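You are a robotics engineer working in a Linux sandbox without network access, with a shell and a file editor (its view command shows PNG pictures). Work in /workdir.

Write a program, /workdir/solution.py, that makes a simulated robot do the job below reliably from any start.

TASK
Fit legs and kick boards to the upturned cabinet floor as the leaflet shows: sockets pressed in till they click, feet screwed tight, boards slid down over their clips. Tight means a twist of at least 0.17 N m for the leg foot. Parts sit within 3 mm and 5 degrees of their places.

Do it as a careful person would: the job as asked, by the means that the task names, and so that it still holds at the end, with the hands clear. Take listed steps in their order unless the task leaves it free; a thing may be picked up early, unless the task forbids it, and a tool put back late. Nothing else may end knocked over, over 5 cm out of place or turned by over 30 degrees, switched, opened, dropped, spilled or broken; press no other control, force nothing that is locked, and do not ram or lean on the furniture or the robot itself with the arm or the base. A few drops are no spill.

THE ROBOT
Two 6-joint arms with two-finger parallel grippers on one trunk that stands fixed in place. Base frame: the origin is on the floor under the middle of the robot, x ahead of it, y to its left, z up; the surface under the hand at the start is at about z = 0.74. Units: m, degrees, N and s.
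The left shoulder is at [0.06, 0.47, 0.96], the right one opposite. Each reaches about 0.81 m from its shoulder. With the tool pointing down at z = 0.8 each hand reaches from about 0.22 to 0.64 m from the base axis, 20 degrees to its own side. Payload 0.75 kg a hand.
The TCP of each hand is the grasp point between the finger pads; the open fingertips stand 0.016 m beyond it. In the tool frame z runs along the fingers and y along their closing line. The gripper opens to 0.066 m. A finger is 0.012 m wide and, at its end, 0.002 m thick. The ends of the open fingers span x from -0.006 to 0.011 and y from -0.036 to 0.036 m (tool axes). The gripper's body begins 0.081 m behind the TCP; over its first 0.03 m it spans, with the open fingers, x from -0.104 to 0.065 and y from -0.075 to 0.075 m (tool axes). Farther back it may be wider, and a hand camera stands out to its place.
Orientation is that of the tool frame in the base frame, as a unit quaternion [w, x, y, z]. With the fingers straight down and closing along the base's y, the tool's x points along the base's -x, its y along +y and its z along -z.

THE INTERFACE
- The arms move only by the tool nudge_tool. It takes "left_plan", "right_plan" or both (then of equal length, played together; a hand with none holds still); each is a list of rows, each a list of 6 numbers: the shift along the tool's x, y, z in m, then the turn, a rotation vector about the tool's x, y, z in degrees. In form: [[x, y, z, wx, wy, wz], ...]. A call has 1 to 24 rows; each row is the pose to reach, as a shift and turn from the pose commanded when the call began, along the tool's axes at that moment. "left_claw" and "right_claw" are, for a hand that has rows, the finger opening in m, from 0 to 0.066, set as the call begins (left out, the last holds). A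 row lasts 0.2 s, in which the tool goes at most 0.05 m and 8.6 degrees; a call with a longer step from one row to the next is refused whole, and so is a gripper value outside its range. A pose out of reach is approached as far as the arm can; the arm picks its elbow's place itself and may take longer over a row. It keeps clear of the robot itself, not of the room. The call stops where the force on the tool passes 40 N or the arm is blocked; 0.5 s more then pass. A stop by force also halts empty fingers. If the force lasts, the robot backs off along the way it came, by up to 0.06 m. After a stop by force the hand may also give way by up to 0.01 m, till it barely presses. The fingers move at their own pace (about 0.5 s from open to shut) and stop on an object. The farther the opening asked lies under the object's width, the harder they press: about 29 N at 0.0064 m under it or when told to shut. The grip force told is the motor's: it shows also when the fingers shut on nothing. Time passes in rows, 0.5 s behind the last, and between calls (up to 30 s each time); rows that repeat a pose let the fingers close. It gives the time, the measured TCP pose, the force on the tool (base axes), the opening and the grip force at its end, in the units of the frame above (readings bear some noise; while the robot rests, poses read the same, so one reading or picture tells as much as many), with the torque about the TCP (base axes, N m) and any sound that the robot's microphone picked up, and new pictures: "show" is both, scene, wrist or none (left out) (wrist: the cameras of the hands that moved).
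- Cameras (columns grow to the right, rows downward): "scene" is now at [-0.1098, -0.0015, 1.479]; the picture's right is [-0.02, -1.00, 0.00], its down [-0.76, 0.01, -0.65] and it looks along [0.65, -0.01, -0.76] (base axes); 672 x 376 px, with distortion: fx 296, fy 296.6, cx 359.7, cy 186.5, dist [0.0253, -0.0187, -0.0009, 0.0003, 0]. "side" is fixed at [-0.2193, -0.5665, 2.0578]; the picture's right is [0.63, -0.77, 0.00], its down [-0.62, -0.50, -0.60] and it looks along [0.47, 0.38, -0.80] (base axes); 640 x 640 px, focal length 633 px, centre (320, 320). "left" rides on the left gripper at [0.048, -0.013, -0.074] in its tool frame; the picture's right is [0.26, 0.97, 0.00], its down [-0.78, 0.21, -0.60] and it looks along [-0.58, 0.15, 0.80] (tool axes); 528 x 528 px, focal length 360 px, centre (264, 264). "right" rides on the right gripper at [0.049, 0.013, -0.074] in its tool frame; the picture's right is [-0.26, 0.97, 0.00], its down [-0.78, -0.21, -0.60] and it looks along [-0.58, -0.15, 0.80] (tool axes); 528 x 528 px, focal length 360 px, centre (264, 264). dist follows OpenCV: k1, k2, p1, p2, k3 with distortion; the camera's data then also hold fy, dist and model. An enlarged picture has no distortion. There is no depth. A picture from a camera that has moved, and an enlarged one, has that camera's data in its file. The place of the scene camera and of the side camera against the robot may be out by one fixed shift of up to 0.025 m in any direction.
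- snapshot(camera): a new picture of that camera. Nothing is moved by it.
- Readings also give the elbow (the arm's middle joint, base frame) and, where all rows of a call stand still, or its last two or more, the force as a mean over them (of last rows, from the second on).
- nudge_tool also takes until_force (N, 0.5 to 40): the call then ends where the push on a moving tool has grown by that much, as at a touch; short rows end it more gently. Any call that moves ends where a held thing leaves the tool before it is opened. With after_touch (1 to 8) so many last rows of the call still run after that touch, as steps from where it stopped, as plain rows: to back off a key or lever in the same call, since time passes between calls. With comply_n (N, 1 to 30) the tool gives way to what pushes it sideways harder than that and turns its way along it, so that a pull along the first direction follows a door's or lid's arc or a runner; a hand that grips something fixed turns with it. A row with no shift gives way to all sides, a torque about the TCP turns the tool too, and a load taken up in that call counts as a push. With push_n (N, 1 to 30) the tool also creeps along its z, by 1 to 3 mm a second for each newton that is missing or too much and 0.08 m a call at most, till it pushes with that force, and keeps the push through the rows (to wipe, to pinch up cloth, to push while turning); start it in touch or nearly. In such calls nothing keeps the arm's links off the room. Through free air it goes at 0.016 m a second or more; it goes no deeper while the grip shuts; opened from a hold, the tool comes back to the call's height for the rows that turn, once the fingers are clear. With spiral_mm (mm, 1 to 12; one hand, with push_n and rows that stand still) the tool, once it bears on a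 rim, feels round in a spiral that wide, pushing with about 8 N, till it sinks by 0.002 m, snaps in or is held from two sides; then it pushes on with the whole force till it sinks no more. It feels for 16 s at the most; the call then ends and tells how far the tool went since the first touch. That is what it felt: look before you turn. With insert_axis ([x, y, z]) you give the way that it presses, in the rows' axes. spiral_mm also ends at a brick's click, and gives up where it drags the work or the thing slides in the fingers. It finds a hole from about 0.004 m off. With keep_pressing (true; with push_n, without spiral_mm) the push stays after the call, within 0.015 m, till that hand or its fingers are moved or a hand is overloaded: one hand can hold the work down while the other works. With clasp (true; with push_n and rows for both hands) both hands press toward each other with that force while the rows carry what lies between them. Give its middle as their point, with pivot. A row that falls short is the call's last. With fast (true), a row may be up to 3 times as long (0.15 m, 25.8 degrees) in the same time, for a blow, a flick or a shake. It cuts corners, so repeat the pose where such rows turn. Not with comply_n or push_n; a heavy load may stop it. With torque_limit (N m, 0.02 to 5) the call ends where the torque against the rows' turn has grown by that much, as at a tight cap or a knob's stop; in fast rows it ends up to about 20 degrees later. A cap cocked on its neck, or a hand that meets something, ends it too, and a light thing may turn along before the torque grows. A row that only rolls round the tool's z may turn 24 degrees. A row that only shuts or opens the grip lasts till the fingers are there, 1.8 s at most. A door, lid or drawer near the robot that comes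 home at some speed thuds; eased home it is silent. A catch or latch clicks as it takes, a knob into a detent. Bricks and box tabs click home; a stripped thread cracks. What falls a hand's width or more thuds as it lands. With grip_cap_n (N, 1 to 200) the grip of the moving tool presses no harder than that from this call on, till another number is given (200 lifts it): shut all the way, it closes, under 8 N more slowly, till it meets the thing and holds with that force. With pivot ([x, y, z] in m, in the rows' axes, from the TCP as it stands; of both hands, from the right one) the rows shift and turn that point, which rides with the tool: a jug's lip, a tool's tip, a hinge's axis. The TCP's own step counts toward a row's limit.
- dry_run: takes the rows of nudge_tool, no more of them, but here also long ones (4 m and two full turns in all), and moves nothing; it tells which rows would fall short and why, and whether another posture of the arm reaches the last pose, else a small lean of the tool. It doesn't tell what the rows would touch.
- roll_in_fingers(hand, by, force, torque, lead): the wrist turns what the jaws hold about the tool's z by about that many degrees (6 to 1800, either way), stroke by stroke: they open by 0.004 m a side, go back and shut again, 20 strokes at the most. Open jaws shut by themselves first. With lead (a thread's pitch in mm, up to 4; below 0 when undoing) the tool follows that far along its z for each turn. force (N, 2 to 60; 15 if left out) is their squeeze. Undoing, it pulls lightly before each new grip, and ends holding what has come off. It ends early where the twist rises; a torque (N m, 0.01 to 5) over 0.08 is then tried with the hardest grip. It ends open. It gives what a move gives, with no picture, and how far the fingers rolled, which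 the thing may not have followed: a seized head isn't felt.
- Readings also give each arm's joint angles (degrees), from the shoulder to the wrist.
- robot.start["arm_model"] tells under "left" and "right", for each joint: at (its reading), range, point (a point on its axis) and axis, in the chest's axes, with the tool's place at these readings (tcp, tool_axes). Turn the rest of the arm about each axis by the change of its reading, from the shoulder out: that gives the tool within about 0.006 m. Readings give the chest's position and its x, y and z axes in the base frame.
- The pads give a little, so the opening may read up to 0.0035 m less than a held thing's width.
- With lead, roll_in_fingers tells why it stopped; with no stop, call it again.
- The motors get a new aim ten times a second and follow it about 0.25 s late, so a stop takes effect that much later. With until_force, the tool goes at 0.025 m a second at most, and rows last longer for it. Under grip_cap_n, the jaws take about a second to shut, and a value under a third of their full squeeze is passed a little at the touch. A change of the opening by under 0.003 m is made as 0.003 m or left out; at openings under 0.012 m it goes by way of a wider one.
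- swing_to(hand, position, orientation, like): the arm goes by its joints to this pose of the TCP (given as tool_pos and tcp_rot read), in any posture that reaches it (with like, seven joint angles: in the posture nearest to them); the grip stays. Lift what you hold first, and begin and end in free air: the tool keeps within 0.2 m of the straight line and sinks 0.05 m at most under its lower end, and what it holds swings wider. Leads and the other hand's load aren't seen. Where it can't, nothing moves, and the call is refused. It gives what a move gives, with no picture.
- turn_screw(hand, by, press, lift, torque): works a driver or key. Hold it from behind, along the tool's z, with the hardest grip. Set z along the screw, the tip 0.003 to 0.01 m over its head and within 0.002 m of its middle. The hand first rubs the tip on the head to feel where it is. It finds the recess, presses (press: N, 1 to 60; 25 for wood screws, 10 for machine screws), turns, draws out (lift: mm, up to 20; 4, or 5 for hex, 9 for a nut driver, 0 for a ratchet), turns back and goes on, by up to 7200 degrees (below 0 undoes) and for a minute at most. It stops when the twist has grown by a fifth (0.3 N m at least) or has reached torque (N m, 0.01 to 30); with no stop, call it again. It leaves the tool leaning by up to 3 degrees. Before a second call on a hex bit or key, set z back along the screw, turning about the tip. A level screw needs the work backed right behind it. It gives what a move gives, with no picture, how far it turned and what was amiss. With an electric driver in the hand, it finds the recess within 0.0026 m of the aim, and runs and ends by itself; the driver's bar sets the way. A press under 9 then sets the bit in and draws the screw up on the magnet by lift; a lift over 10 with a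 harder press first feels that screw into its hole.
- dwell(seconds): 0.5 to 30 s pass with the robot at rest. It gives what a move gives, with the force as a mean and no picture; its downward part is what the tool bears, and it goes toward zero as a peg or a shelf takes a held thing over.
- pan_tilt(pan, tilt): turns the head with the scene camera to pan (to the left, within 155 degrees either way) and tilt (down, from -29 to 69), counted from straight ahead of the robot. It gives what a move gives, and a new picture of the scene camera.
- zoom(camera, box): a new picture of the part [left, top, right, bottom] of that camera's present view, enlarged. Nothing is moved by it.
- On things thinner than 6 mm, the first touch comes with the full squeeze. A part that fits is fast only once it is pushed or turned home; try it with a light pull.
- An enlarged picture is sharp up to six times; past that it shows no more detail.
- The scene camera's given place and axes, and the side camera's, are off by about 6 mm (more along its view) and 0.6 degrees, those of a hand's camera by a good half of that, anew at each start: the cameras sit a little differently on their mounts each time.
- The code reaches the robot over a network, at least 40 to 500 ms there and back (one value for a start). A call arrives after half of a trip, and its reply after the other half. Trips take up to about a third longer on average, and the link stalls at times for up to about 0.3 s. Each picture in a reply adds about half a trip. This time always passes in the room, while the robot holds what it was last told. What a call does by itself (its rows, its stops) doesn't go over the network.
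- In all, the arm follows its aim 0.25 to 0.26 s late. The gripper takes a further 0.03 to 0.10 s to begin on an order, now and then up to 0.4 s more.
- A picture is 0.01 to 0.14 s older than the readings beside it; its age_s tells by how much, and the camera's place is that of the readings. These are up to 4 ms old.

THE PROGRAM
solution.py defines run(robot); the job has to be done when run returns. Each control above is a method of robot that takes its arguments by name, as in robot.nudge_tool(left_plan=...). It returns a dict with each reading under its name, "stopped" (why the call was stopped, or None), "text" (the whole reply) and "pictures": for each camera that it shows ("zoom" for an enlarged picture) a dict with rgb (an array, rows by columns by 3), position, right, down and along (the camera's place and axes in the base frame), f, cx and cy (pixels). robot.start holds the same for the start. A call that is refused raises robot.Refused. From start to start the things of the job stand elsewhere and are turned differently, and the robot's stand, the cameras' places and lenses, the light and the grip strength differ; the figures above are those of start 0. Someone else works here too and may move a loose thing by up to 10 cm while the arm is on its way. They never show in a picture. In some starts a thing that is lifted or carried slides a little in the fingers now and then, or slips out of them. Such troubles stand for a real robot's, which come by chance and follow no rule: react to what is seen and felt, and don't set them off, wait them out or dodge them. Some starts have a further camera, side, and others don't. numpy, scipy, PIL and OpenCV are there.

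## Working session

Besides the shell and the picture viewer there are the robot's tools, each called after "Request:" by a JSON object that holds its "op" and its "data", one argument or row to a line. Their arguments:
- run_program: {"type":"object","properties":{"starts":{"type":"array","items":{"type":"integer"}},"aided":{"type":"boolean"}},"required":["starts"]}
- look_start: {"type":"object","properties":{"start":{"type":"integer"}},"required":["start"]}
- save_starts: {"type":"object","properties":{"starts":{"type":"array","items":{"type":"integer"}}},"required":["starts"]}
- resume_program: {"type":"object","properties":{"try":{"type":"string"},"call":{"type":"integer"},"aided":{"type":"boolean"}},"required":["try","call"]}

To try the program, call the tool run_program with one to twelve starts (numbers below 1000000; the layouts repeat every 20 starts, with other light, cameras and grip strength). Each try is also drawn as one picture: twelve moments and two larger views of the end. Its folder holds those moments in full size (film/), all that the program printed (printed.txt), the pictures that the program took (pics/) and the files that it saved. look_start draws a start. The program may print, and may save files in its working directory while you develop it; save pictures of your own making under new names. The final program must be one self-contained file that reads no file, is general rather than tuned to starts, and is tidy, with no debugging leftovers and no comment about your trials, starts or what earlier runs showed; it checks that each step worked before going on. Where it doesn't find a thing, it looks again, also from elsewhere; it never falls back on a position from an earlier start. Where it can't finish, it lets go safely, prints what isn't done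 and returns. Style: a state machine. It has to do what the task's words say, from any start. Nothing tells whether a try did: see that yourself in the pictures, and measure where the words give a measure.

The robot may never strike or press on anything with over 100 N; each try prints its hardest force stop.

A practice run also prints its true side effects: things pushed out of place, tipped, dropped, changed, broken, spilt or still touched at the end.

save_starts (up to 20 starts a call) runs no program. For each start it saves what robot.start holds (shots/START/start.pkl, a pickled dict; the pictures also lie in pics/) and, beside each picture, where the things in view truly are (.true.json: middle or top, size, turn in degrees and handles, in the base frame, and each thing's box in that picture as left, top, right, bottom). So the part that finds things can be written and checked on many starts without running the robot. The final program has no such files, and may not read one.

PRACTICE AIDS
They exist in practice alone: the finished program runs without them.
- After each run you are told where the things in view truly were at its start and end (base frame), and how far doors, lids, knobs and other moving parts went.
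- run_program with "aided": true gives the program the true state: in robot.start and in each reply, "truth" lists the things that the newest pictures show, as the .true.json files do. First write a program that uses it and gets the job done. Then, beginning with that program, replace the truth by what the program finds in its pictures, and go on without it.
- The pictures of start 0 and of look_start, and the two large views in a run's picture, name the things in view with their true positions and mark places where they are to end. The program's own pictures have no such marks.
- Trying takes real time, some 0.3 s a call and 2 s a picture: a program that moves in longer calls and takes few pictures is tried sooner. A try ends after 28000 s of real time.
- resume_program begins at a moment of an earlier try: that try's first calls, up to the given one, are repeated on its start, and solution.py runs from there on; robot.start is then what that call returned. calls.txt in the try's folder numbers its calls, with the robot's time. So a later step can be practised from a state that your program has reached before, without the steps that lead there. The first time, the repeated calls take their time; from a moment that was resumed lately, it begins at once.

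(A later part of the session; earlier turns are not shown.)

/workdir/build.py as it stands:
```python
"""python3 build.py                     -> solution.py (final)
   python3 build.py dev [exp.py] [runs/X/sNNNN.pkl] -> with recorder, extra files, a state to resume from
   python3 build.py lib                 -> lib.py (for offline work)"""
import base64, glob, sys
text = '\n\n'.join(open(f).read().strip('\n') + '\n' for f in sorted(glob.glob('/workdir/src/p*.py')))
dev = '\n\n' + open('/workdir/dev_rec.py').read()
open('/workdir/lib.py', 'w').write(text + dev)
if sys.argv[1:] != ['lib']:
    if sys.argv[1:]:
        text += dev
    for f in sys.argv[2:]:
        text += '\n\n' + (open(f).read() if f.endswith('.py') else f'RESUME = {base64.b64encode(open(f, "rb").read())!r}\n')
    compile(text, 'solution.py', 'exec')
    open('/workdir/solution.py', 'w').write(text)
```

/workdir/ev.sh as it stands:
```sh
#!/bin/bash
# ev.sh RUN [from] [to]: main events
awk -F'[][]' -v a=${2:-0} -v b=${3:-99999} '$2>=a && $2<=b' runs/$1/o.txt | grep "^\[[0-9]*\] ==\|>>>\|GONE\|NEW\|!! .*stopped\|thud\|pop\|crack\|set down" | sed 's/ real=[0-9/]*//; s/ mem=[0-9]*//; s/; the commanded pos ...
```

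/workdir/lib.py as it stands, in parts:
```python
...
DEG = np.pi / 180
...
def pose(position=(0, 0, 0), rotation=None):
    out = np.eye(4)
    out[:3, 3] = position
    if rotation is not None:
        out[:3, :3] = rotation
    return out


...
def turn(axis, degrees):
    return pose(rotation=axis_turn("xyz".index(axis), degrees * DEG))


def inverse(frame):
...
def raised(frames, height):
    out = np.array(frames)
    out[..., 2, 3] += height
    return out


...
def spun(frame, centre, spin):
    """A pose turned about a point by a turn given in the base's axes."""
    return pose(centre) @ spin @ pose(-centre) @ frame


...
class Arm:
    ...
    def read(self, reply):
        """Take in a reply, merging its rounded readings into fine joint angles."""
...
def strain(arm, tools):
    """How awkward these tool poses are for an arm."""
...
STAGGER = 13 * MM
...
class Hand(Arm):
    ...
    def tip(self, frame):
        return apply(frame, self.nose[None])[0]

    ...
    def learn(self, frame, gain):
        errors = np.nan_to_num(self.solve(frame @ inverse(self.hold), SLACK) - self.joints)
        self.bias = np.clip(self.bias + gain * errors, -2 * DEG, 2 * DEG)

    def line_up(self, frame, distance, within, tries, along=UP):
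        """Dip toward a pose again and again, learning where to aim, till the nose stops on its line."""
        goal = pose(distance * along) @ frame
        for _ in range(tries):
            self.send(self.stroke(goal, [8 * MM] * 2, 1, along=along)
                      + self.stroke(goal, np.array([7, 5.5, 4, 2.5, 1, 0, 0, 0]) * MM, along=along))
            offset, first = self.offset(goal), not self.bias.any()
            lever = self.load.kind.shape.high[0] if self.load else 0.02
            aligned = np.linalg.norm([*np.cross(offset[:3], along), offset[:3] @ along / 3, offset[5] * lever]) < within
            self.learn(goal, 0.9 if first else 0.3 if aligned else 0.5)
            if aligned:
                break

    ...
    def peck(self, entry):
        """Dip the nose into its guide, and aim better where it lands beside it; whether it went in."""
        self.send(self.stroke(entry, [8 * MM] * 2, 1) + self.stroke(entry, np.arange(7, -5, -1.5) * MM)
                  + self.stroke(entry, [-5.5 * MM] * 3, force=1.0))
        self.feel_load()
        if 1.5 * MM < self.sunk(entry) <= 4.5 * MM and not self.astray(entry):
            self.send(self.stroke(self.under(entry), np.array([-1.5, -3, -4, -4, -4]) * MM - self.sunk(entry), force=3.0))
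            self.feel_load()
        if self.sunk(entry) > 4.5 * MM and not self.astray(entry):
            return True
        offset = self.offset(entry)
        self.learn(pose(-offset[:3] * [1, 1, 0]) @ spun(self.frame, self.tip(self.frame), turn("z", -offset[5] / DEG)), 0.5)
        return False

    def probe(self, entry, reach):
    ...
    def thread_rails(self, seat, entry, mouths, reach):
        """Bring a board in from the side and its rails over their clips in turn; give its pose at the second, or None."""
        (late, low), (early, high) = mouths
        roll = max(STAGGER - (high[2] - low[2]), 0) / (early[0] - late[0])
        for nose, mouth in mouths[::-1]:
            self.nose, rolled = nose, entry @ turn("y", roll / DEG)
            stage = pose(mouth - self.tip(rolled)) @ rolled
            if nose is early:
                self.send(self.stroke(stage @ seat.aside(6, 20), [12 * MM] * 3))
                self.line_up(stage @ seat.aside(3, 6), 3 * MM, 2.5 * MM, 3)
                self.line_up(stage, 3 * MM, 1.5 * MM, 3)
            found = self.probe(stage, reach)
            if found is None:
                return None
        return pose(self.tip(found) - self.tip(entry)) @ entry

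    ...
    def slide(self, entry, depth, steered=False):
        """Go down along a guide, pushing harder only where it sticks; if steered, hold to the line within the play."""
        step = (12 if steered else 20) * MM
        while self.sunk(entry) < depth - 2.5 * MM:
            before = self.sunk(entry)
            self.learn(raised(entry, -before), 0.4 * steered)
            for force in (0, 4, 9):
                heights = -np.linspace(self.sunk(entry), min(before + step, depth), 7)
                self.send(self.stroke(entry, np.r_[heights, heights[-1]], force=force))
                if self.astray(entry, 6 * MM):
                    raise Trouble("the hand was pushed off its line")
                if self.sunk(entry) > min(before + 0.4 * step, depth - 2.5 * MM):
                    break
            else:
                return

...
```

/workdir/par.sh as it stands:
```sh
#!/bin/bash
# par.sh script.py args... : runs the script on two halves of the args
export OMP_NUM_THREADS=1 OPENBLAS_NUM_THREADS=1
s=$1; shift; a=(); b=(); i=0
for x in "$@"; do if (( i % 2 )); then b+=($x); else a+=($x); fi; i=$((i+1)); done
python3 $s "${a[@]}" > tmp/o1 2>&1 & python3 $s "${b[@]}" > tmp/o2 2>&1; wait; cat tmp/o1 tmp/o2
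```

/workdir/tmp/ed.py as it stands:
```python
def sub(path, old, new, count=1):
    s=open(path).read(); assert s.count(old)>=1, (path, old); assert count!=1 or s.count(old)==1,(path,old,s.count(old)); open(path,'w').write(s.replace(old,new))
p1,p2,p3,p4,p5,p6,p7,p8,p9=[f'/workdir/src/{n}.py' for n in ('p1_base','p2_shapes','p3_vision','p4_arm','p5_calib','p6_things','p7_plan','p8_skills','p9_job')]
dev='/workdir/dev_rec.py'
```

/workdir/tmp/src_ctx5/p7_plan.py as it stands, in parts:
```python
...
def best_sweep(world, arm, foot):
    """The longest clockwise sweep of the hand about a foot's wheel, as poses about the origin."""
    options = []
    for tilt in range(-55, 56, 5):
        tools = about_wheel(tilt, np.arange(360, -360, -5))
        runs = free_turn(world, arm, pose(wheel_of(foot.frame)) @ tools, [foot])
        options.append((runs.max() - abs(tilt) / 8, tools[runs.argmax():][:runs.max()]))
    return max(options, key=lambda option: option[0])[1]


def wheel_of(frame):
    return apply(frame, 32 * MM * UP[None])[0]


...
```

```bash
cd /workdir; python3 - <<'E'
exec(open('tmp/ed.py').read())
sub(p8,'''        offset = self.offset(entry)
        self.learn(pose(-offset[:3] * [1, 1, 0]) @ spun(self.frame, self.tip(self.frame), turn("z", -offset[5] / DEG)), 0.5)
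        return False
''','''        self.learn_line(entry, 0.5)
        return False
''')
sub(p8,'''    def line_up(self,''','''    def learn_line(self, frame, gain):
        """Learn from the nose's level offset and turn alone."""
        offset = self.offset(frame)
        self.learn(pose(-offset[:3] * [1, 1, 0]) @ spun(self.frame, self.tip(self.frame), turn("z", -offset[5] / DEG)), gain)

    def line_up(self,''')
sub(p8,'''            self.learn(raised(entry, -before), 0.4 * steered)
''','''            self.learn_line(entry, 0.4 * steered)
''')
sub(p8,'''        (late, low), (early, high) = mouths
        roll = max(STAGGER - (high[2] - low[2]), 0) / (early[0] - late[0])
        for nose, mouth in mouths[::-1]:
            self.nose, rolled = nose, entry @ turn("y", roll / DEG)
            stage = pose(mouth - self.tip(rolled)) @ rolled
            if nose is early:
''','''        options = []
        for (early, first), (late, second) in (mouths, mouths[::-1]):
            roll = max(STAGGER - (first[2] - second[2]), 0) / (early[0] - late[0]) / DEG
            rolled = entry @ turn("y", roll)
            cost = strain(self, raised(rolled, 0.02) @ inverse(self.hold)) + (roll / 2) ** 2
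            options.append((cost, rolled, ((early, first), (late, second))))
        _, rolled, order = min(options, key=lambda option: option[0])
        for number, (self.nose, mouth) in enumerate(order):
            stage = pose(mouth - self.tip(rolled)) @ rolled
            if number == 0:
''')
E
python3 build.py lib; ./par.sh plan.py 16 5 8 7 10 11 2>&1 | cut -c1-300
```

```text
16 35s n=20 rows=5249 calls=445 l l l l l l l l l l l l r down l swl335/0 r swl115/45 r swl335/0 r swl335/0 lo16r30c0 sh17r20c0 co18r5c0 tampr0 <<All parts are fitted.>>
8 91s n=23 rows=6101 calls=522 po7l50c2 down l l down r l l l l down r l l l l l down r l l swl110/40 r swr105/40 r swl335/0 r swr335/0 lo16r10c0 sh17r10c0 co18r20c0 tampr0 <<All parts are fitted.>>
10 91s n=23 rows=6108 calls=504 fo15l50c3 down l l down r l l l l down r l l l l l down r l l swl135/20 r swr140/30 r swl335/0 r swr335/0 lo16r15c0 sh17r15c1 co18r5c0 tampr0 <<All parts are fitted.>>
5 45s n=20 rows=5282 calls=449 l l l so3l25c5 down l l l l l l l l l l swl335/0 l swl105/40 r swl335/0 r swl335/0 lo16r30c1 sh17r25c0 co18r5c0 tampr0 <<All parts are fitted.>>
7 94s n=24 rows=6124 calls=517 fo15l45c2 down l l down r l l l l down r l po7l60c6 down r l l l down r l l swl135/25 r swr140/25 r swl335/0 r swr335/0 lo16r10c0 sh17r5c0 co18r0c0 tampr0 <<All parts are fitted.>>
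11 148s n=26 rows=6145 calls=529 r l down r l l down r l l down r l l down r l l down r l down r l down r r swr110/45 r swr335/0 r swr335/0 r swr335/0 lo16r15c0 sh17r5c0 co18r5c0 tampr0 <<All parts are fitted.>>
```

```bash
cd /workdir; python3 build.py dev
```

```text
(no output)
```

Request:
{"op": "run_program", "data": {
  "starts": [41,23,34]
}}

```text
start 41: the program ran to its end; ended at 5034 s after 2112 calls; force stops 0; side effects: none; picture: runs/029_start41/film.png
truly, at the start (base frame, m): leg post middle [0.659, 0.301, 0.78], turned 150.0 degrees; leg post middle [0.304, 0.473, 0.78], turned 161.0 degrees; leg post middle [0.672, 0.054, 0.78], turned -18.0 degrees; leg post middle [0.354, 0.584, 0.78], turned 94.0 degrees; kick board clip middle [0.334, 0.314, 0.747], turned -85.0 degrees; kick board clip middle [0.69, 0.476, 0.747], turned 16.0 degrees; kick board clip middle [0.536, 0.482, 0.747], turned -169.0 degrees; kick board clip middle [0.532, 0.632, 0.747], turned -15.0 degrees; long kick board middle [0.413, -0.236, 0.793], turned -7.0 degrees; short kick board middle [0.404, -0.311, 0.793], turned -7.0 degrees; corner trim middle [0.562, -0.398, 0.785], turned -100.0 degrees; leg socket middle [0.439, 0.489, 0.76], turned 63.0 degrees; leg socket middle [0.473, 0.362, 0.76], turned 97.0 degrees; leg socket middle [0.648, 0.125, 0.76], turned -67.0 degrees; leg socket middle [0.579, 0.385, 0.76], turned -45.0 degrees; leg foot middle [0.347, -0.16, 0.76], turned 164.0 degrees
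truly, at the end (base frame, m): leg post middle [0.537, 0.017, 0.803], turned 178.0 degrees; leg post middle [0.411, 0.191, 0.803], turned 179.0 degrees; leg post middle [0.407, 0.021, 0.803], turned -92.0 degrees; leg post middle [0.541, 0.187, 0.803], turned 88.0 degrees; kick board clip middle [0.403, 0.19, 0.794], turned -90.0 degrees; kick board clip middle [0.355, 0.088, 0.765], turned -27.0 degrees; kick board clip middle [0.536, 0.009, 0.794], turned -2.0 degrees; kick board clip middle [0.399, 0.021, 0.794], turned -90.0 degrees; long kick board middle [0.278, -0.062, 0.785], turned 90.0 degrees; short kick board middle [0.403, -0.311, 0.793], turned -7.0 degrees; corner trim middle [0.562, -0.398, 0.785], turned -100.0 degrees; leg socket middle [0.537, 0.017, 0.767], turned 178.0 degrees; leg socket middle [0.541, 0.187, 0.767], turned 88.0 degrees; leg socket middle [0.407, 0.021, 0.767], turned -2.0 degrees; leg socket middle [0.411, 0.191, 0.767], turned -2.0 degrees; leg foot middle [0.541, 0.187, 0.84], turned 167.0 degrees
Not done: 1 x long board, 1 x short board, 1 x corner trim

start 23: the program ran to its end; ended at 10672 s after 4606 calls; force stops 0; side effects: none; picture: runs/029_start23/film.png
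truly, at the start (base frame, m): leg post middle [0.392, -0.084, 0.78], turned 85.0 degrees; leg post middle [0.472, 0.386, 0.78], turned 7.0 degrees; leg post middle [0.472, 0.098, 0.78], turned 1.0 degrees; leg post middle [0.621, 0.049, 0.78], turned -93.0 degrees; kick board clip middle [0.65, 0.304, 0.747], turned -63.0 degrees; kick board clip middle [0.511, 0.32, 0.747], turned -113.0 degrees; kick board clip middle [0.689, 0.231, 0.747], turned -107.0 degrees; kick board clip middle [0.671, 0.114, 0.747], turned 106.0 degrees; long kick board middle [0.506, -0.45, 0.793], turned 8.0 degrees; short kick board middle [0.516, -0.525, 0.793], turned 8.0 degrees; corner trim middle [0.722, -0.606, 0.785], turned -146.0 degrees; leg socket middle [0.381, -0.204, 0.76], turned -11.0 degrees; leg socket middle [0.415, 0.219, 0.76], turned 21.0 degrees; leg socket middle [0.548, 0.053, 0.76], turned -9.0 degrees; leg socket middle [0.547, 0.217, 0.76], turned 60.0 degrees; leg foot middle [0.373, -0.352, 0.759], turned 140.0 degrees
truly, at the end (base frame, m): leg post middle [0.646, -0.061, 0.803], turned 2.0 degrees; leg post middle [0.516, -0.064, 0.803], turned -178.0 degrees; leg post middle [0.652, -0.231, 0.803], turned 2.0 degrees; leg post middle [0.522, -0.234, 0.803], turned -178.0 degrees; kick board clip middle [0.515, -0.234, 0.794], turned -88.0 degrees; kick board clip middle [0.508, -0.064, 0.794], turned -88.0 degrees; kick board clip middle [0.652, -0.239, 0.794], turned 2.0 degrees; kick board clip middle [0.523, -0.243, 0.808], turned 2.0 degrees; long kick board middle [0.478, -0.134, 0.803], turned -87.0 degrees; short kick board middle [0.596, -0.273, 0.803], turned 1.0 degrees; corner trim middle [0.372, 0.011, 0.785], turned -58.0 degrees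; leg socket middle [0.646, -0.06, 0.767], turned -88.0 degrees; leg socket middle [0.516, -0.065, 0.767], turned -88.0 degrees; leg socket middle [0.522, -0.234, 0.767], turned -178.0 degrees; leg socket middle [0.652, -0.23, 0.767], turned 2.0 degrees; leg foot middle [0.516, -0.064, 0.84], turned -146.0 degrees
Not done: 1 x corner trim

start 34: the program ran to its end; ended at 2897 s after 1371 calls; force stops 0; side effects: none; picture: runs/029_start34/film.png
truly, at the start (base frame, m): leg post middle [0.437, 0.127, 0.78], turned 124.0 degrees; leg post middle [0.294, 0.33, 0.78], turned -162.0 degrees; leg post middle [0.48, 0.305, 0.78], turned -1.0 degrees; leg post middle [0.57, 0.296, 0.78], turned -43.0 degrees; kick board clip middle [0.512, 0.223, 0.747], turned 159.0 degrees; kick board clip middle [0.404, 0.266, 0.747], turned -39.0 degrees; kick board clip middle [0.421, 0.385, 0.747], turned -140.0 degrees; kick board clip middle [0.635, 0.112, 0.747], turned 105.0 degrees; long kick board middle [0.41, -0.463, 0.793], turned -2.0 degrees; short kick board middle [0.344, -0.628, 0.751], turned -40.0 degrees; corner trim middle [0.571, -0.518, 0.785], turned 175.0 degrees; leg socket middle [0.512, 0.126, 0.76], turned -93.0 degrees; leg socket middle [0.66, 0.19, 0.76], turned 168.0 degrees; leg socket middle [0.301, 0.19, 0.76], turned -165.0 degrees; leg socket middle [0.625, 0.421, 0.76], turned 116.0 degrees; leg foot middle [0.268, -0.358, 0.757], turned 40.0 degrees
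truly, at the end (base frame, m): leg post middle [0.546, -0.015, 0.803], turned 90.0 degrees; leg post middle [0.416, -0.184, 0.803], turned 180.0 degrees; leg post middle [0.545, -0.185, 0.803], turned -91.0 degrees; leg post middle [0.417, -0.014, 0.803], turned -91.0 degrees; kick board clip middle [0.408, -0.184, 0.794], turned -90.0 degrees; kick board clip middle [0.545, -0.193, 0.794], turned -1.0 degrees; kick board clip middle [0.408, -0.014, 0.794], turned -91.0 degrees; kick board clip middle [0.416, -0.192, 0.808], turned 0.0 degrees; long kick board middle [0.41, -0.463, 0.793], turned -2.0 degrees; short kick board middle [0.344, -0.628, 0.751], turned -40.0 degrees; corner trim middle [0.571, -0.518, 0.785], turned 175.0 degrees; leg socket middle [0.417, -0.014, 0.767], turned 180.0 degrees; leg socket middle [0.415, -0.184, 0.767], turned 90.0 degrees; leg socket middle [0.547, -0.015, 0.767], turned 90.0 degrees; leg socket middle [0.545, -0.185, 0.767], turned -90.0 degrees; leg foot middle [0.268, -0.358, 0.757], turned 40.0 degrees
Not done: 1 x foot, 1 x long board, 1 x short board, 1 x corner trim
```

```bash
cd /workdir; ./ev.sh 029_start41 | sed -n 1,200p | cut -c1-110 | awk '!/== inspect|== fasten/' | head -90
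```

```text
[66]   NEW [('strip', 512, -160, 0.31, 'up')] missing []
[66] == socket #0 left at [472. 362. 760.] tilt 0 cost 0.0 t=107
[91] == socket #1 left at [438. 488. 760.] tilt 40 cost 0.8 t=182
[142] == socket #2 left at [578. 385. 760.] tilt 0 cost 0.0 t=317
[165] == socket #3 left at [646. 124. 760.] tilt 40 cost 2.0 t=368
[193] == post #4 left at [354. 583. 780.] tilt 0 cost 0.0 t=435
[216] == post #5 left at [657. 300. 780.] tilt 35 cost 0.6 t=486
[242] == post #6 left at [303. 473. 780.] tilt 0 cost 0.0 t=546
[264] == post #7 left at [670.  53. 780.] tilt 50 cost 3.5 t=593
[290] == clip #8 left at [333. 314. 747.] tilt 5 cost 0.6 t=652
[314] == clip #9 left at [532. 632. 747.] tilt 10 cost 0.6 t=705
[341] == clip #10 left at [536. 481. 747.] tilt 40 cost 1.1 t=765
[370] == clip #11 left at [690. 475. 747.] tilt 20 cost 1.2 t=831
[390]  the clip stuck on its way down.
[391]   set down at [353. 115. 758.]
[412] == foot #12 left at [ 344. -161.  759.] tilt 40 cost 2.8 t=945
[497] == foot #13 right at [ 549. -159.  767.] tilt 30 cost 0.5 t=1155
[602] == foot #14 right at [ 472. -162.  767.] tilt 50 cost 1.5 t=1444
[684] == foot #15 right at [ 676. -185.  759.] tilt 35 cost 1.6 t=1637
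[770] == long board #16 right at [ 415. -238.  785.] tilt 30 cost 1.2 t=1846
[773] == long board #16 right at [ 410. -236.  793.] tilt 30 cost 1.1 t=1857
[784]  the clip was not made out past the long board.
[785]   set down at [293. 180. 740.]
[807] == long board #16 left at [289. 180. 785.] tilt 0 cost 0.3 t=1936
[835]  the long board stuck on its way down.
[836]   set down at [398. 400. 740.]
[858] == long board #16 left at [397. 396. 785.] tilt 20 cost 0.5 t=2052
[890]  the long board stuck on its way down.
[891]   set down at [398. 400. 740.]
[914] == long board #16 left at [397. 396. 785.] tilt 20 cost 0.9 t=2178
[943]  the long board stuck on its way down.
[944]   set down at [578. 304. 740.]
[967] == long board #16 left at [577. 300. 785.] tilt 0 cost 0.3 t=2299
[1002]  the long board stuck on its way down.
[1003]   set down at [369. 398. 740.]
[1005]    !! nudge_tool thud stopped in row 8 (left hand): the held thing left the tool
[1005]  the left arm was stopped in row 8 (left hand): the held thing left the tool
[1017]   NEW [('long b', 389, 351, 0.78, 'up')] missing []
[1027] == long board #16 left at [389. 351. 785.] tilt 10 cost 0.6 t=2429
[1058]  the long board stuck on its way down.
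[1059]   set down at [527. 343. 740.]
[1082] == long board #16 left at [529. 348. 785.] tilt 30 cost 1.1 t=2562
[1111]  the long board stuck on its way down.
[1112]   set down at [281.  -0. 740.]
[1135] == long board #16 right at [277.  -0. 785.] tilt 30 cost 0.7 t=2684
[1167]  the long board stuck on its way down.
[1168]   set down at [ 272. -120.  740.]
[1192] == long board #16 left at [ 277. -120.  785.] tilt 30 cost 0.8 t=2821
[1207]  the clip was not made out past the long board.
[1208]   set down at [562. 296. 740.]
[1231] == long board #16 left at [565. 300. 785.] tilt 25 cost 1.7 t=2919
[1264]  the long board stuck on its way down.
[1265]   set down at [470. 352. 740.]
[1287] == long board #16 left at [469. 348. 785.] tilt 0 cost 0.3 t=3053
[1317]  the long board stuck on its way down.
[1318]   set down at [293. 180. 740.]
[1340] == long board #16 right at [289. 180. 785.] tilt 30 cost 0.8 t=3172
[1353]  the clip was not made out past the long board.
[1354]   set down at [293. 180. 740.]
[1377] == long board #16 left at [289. 180. 785.] tilt 25 cost 0.4 t=3263
[1386]   set down at [578. 304. 740.]
[1398] == long board #16 left at [577. 300. 785.] tilt 25 cost 0.3 t=3317
[1409]  the clip was not made out past the long board.
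[1410]   set down at [566. 304. 740.]
[1433] == long board #16 left at [565. 300. 785.] tilt 0 cost 0.3 t=3404
[1460]  the hand was pushed off its line.
[1461]   set down at [281. 120. 740.]
[1482] == long board #16 right at [277. 120. 785.] tilt 35 cost 0.9 t=3521
[1494]  the clip was not made out past the long board.
[1495]   set down at [281. 120. 740.]
[1518] == long board #16 right at [277. 120. 785.] tilt 30 cost 0.8 t=3610
[1554]  the long board stuck on its way down.
[1555]   set down at [272. -60. 740.]
[1578] == long board #16 left at [277. -60. 785.] tilt 30 cost 0.8 t=3748
[1594]  the clip was not made out past the long board.
[1595]   set down at [272.  60. 740.]
[1620] == long board #16 left at [277.  60. 785.] tilt 30 cost 0.8 t=3854
[1630]    !! nudge_tool None stopped in row 10 (left hand): the held thing left the tool
[1630]  the left arm was stopped in row 10 (left hand): the held thing left the tool
[1642]   NEW [('long b', 276, 63, 0.75, 'up')] missing []
[1652] == long board #16 left at [276.  63. 785.] tilt 30 cost 0.9 t=3930
[1670]  the clip was not made out past the long board.
[1671]   set down at [494. 343. 740.]
[1694] == long board #16 left at [493. 348. 785.] tilt 30 cost 0.8 t=4037
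[1726]  the long board stuck on its way down.
[1727]   set down at [395. 391. 740.]
[1749] == long board #16 left at [397. 396. 785.] tilt 10 cost 0.3 t=4167
[1777]  the hand was pushed off its line.
[1778]   set down at [272. 324. 740.]
[1800] == long board #16 left at [277. 324. 785.] tilt 20 cost 0.6 t=4293
```

```bash
cd /workdir && ls && wc -l src/*
```

```text
bore.py
build.py
cal0.py
cal1.py
cal2.py
cal3.py
cal4.py
cal5.py
carve.py
col.py
det.py
dev_rec.py
dims.py
dv.py
ev.sh
exp1.py
exp10.py
exp11.py
exp12.py
exp13.py
exp14.py
exp15.py
exp16.py
exp17.py
exp2.py
exp3.py
exp4.py
exp5.py
exp6.py
exp7.py
exp8.py
exp9.py
explib.py
fixdims.py
ih.py
ih2.py
lg.py
lib.py
par.sh
pics
plan.py
reach.py
rg.sh
runs
shots
show.py
solution.py
src
srv0.py
srv1.py
srv2.py
start0
stiff.py
t1.py
tmp
tools.py
tq.py
xlib.py
zb.py
zd.py
   108 src/p1_base.py
   169 src/p2_shapes.py
   255 src/p3_vision.py
   196 src/p4_arm.py
   126 src/p5_calib.py
   449 src/p6_things.py
   326 src/p7_plan.py
   528 src/p8_skills.py
   223 src/p9_job.py
  2380 total
```

```bash
cd /workdir && cat ev.sh rg.sh build.py && cat src/p9*
```

```text
#!/bin/bash
# ev.sh RUN [from] [to]: main events
awk -F'[][]' -v a=${2:-0} -v b=${3:-99999} '$2>=a && $2<=b' runs/$1/o.txt | grep "^\[[0-9]*\] ==\|>>>\|GONE\|NEW\|!! .*stopped\|thud\|pop\|crack\|set down" | sed 's/ real=[0-9/]*//; s/ mem=[0-9]*//; s/; the commanded pose.*//; s/>>> Setback://' | cut -c1-130
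#!/bin/bash
# rg.sh RUN from to: full log
awk -F'[][]' -v a=$2 -v b=$3 '$2>=a && $2<=b' runs/$1/o.txt | grep -v "free\|floor \[.*\] 0\.[0-9]*$" | sed 's/ real=[0-9/]*//; s/; the commanded pose.*//; s/  */ /g' | cut -c1-130
"""python3 build.py                     -> solution.py (final)
   python3 build.py dev [exp.py] [runs/X/sNNNN.pkl] -> with recorder, extra files, a state to resume from
   python3 build.py lib                 -> lib.py (for offline work)"""
import base64, glob, sys
text = '\n\n'.join(open(f).read().strip('\n') + '\n' for f in sorted(glob.glob('/workdir/src/p*.py')))
dev = '\n\n' + open('/workdir/dev_rec.py').read()
open('/workdir/lib.py', 'w').write(text + dev)
if sys.argv[1:] != ['lib']:
    if sys.argv[1:]:
        text += dev
    for f in sys.argv[2:]:
        text += '\n\n' + (open(f).read() if f.endswith('.py') else f'RESUME = {base64.b64encode(open(f, "rb").read())!r}\n')
    compile(text, 'solution.py', 'exec')
    open('/workdir/solution.py', 'w').write(text)
# ---------------------------------------------------------------- the job

MOST_SETBACKS = 30
MOST_FETCHES = 120


class Job:
    """The state machine: each state is a method that gives the next one."""

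    def __init__(self, robot):
        self.robot = robot
        self.hands = [Hand(robot, "left"), Hand(robot, "right")]
        self.head = self.world = self.pick = self.routes = self.doubted = None
        self.setbacks = self.fetches = self.searches = self.fumbles = 0
        self.urgency = {}

    def run(self, state):
        while state and self.setbacks < MOST_SETBACKS + 10:
            try:
                state = state()
            except (Trouble, self.robot.Refused, ValueError, LookupError) as trouble:
                print(f"Setback: {trouble}.")
                self.setbacks += 1
                state = self.recover
        self.report()

    def report(self):
        done = [thing.seat for thing in self.world.things if thing.fast] if self.world else []
        left = collections.Counter(seat.kind.name for seat in SEATS if seat not in done)
        print("Not done: " + ", ".join(f"{count} x {name}" for name, count in left.items()) if left else "All parts are fitted.")

    def clear_for(self, worker=None):
        """Park every hand but the one that is to work."""
        for hand in self.hands:
            if hand is not worker:
                hand.park()

    def urgent(self, thing):
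        """Whether a loose part lies on the cabinet floor, or will be shut in by what is fitted before it."""
        world = self.world
        key = thing, thing.frame.tobytes(), world.open_seats()[0].kind
        if key not in self.urgency and world.panel.covers(thing.middle[None], 0.13)[0]:
            later, seat = world.foreseen(thing.kind)
            now, then = (Routes(one, self.hands, seat).ease(thing) for one in (world, later))
            self.urgency[key] = now < HOPELESS and (world.on_floor(thing) or then > max(now + 6, 12))
        return self.urgency.get(key, False)

    # States

    def calibrate(self):
        for hand in self.hands:
            hand.swing(hand.rest)
        self.head = Head(self.robot)
        self.world = World(calibrate(self.head, self.hands))
        for hand in self.hands:
            hand.world, hand.parked = self.world, True
        return self.survey

    def survey(self):
        """Find what is missing with the head's camera."""
        self.clear_for()
        finder = Finder(self.head.overview(self.world.bench, 2, 3), self.world)
        finder.review()
        finder.complete()
        self.world.adopt()
        return self.search if any(map(self.world.missing, PARTS)) and self.searches < 6 else self.choose

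    def search(self):
        """Look for what is still missing with the hands' cameras, from new places each time."""
        world = self.world
        self.searches += 1
        for (x, y), hand in itertools.product(((0, 0.08), (0.17, 0.1), (0.1, 0.33), (-0.1, 0.33), (0, 0.52)), self.hands):
            for joints in lookouts(hand, world.floor @ shift(x, y * hand.sign), 3)[self.searches % 3:][:1]:
                if any(map(world.missing, PARTS)):
                    self.clear_for(hand)
                    hand.travel(joints, OPEN)
                    Finder(hand.look(), world).add(PARTS, 0.5, lying=True)
        world.adopt()
        return self.choose

    def choose(self):
        """Settle what to do next, and with which hand."""
        world, seats = self.world, self.world.open_seats()
        if self.doubted:
            return self.inspect
        if any(thing.seat and not thing.fast for thing in world.things):
            return self.fasten
        if not seats or self.fetches >= MOST_FETCHES:
            return self.finish
        urgent = [thing for thing in world.loose(*PARTS) if self.urgent(thing)]
        for thing in (thing for thing in urgent if thing.kind is not seats[0].kind):
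            later, seat = world.foreseen(thing.kind)
            self.routes = Routes(later, self.hands, seat)
            self.routes.add_detours([thing], use_floor=False)
            cost, self.pick = self.routes.best_detour(Routes(world, self.hands, seat).picks([thing], (0, *SKEWS)))
            if cost < HOPELESS:
                return self.fetch
        things = world.loose(seats[0].kind)
        for group, seat in itertools.product(([thing for thing in things if thing in urgent], things), seats):
            if group:
                self.routes = Routes(world, self.hands, seat)
                cost, self.pick = self.routes.best_pick(group)
                if cost < HOPELESS:
                    return self.fetch
        self.setbacks += 4
        world.things = [thing for thing in world.things if thing not in things]
        world.phantoms += things
        raise Trouble(f"no {seats[0].kind.name} was found that a hand can fit")

    def fetch(self):
        pick, hand = self.pick, self.pick.arm
        self.fetches += 1
        self.clear_for(hand)
        if not hand.approach(pick):
            return self.choose
        pick.thing.origin = pick.thing.frame
        hand.take(pick)
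        hand.lift()
        hand.measure_load()
        return self.deliver

    def deliver(self):
        """Fit the load, unless it is not its turn or another grip would do much better."""
        hand, routes, thing = self.pick.arm, self.routes, self.pick.thing
        if routes.world is not self.world or routes.extra[self.pick.index] >= 1:
            return self.put_down
        grip = inverse(hand.hold)
        costs = routes.fitting_costs(hand, grip[None], np.array([hand.width]), [thing])[:, 0]
        if costs.min() > REGRIP + 1 and costs.min() > min(routes.set_down(hand, grip, hand.width, thing)[0], HOPELESS):
            return self.put_down
        self.doubted = routes.seat
        hand.fit(routes.seat, routes.twins[costs.argmin()])
        if thing.kind not in (SOCKETS, FEET):
            rise = hand.gauge(thing)
            if np.isnan(rise):
                return self.check
            thing.fast = rise < 2 * MM
        self.doubted = None
        return self.check

    def put_down(self):
        """Stand the load on a free spot, or else where it came from."""
        hand = self.pick.arm
        self.fumbles += 1
        if self.fumbles > 3:
            hand.abandon()
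        else:
            spot = self.routes.set_down(hand, inverse(hand.hold), hand.width, hand.load)[1]
            hand.set_down(hand.load.origin if spot is None else spot)
        return self.check

    def fasten(self):
        """Screw or push home the part that stands in its seat."""
        world = self.world
        thing = next(thing for thing in world.things if thing.seat and not thing.fast)
        if thing.kind in BOARDS:
            self.routes = Routes(world, self.hands, thing.seat)
            self.pick = min(self.routes.picks([thing]), key=lambda pick: pick.cost)
            return self.shift_board
        hand, how = (best_sweep if thing.kind is FEET else best_push)(world, self.hands, thing)
        self.clear_for(hand)
        self.doubted = thing.seat
        (hand.screw if thing.kind is FEET else hand.tamp)(thing, how)
        thing.frame, thing.fast, self.doubted = world.home(thing.seat), True, None
        return self.check

    def shift_board(self):
        """Move a fitted board within its play."""
        hand, board = self.pick.arm, self.pick.thing
        self.clear_for(hand)
        hand.reseat(self.pick)
        if hand.gauge(board) > 2 * MM:
            raise Trouble(f"the {board.kind.name} is not home")
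        board.fast = True
        return self.check

    def inspect(self):
        """Look closely at a seat where something went wrong: is a part in it, and if not, are its guides there?"""
        world, seat, self.doubted = self.world, self.doubted, None
        known = [thing for thing in world.things if thing.seat is seat]
        part = known[0] if known else Thing(seat.kind, world.berth(seat), seat)
        for thing in (part, *(guide for guide in world.guides(seat) if guide.kind not in (PANELS, SOCKETS))):
            hand, posture = best_lookout(world, self.hands, thing)
            self.clear_for(hand)
            hand.travel(posture, OPEN)
            rise = hand.gauge(thing, 0.25 if thing in world.things else 0.48)
            if np.isnan(rise):
                world.things = [other for other in world.things if other is not thing]
            elif thing is part:
                world.things = [other for other in world.things if other is not part and (other.seat or other.kind is not part.kind)]
                world.things.append(part)
                part.fast = rise < 2 * MM and part.kind not in (SOCKETS, FEET)
                break
        return self.check

    def check(self):
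        """See where the cabinet floor lies now, and whether the loose things are still in their places."""
        world, self.fumbles = self.world, 0
        self.clear_for()
        finder = Finder(self.head.overview(world.bench, 1, 2), world)
        finder.find_floor()
        finder.review_boards()
        changed = finder.review() or any(map(world.missing, PARTS))
        return self.finish if self.setbacks >= MOST_SETBACKS else self.survey if changed else self.choose

    def recover(self):
        """Get the working hand free, and remember the pose in which things went wrong."""
        if not self.world:
            return self.calibrate if self.setbacks < 4 else None
        for hand in (hand for hand in self.hands if not hand.parked):
            self.world.failures.append((hand, hand.tool))
            hand.withdraw()
        if any(hand.load for hand in self.hands):
            return self.put_down
        return self.finish if self.setbacks >= MOST_SETBACKS else self.check

    def finish(self):
        self.clear_for()


def run(robot):
    job = Job(robot)
    job.run(job.calibrate)
```

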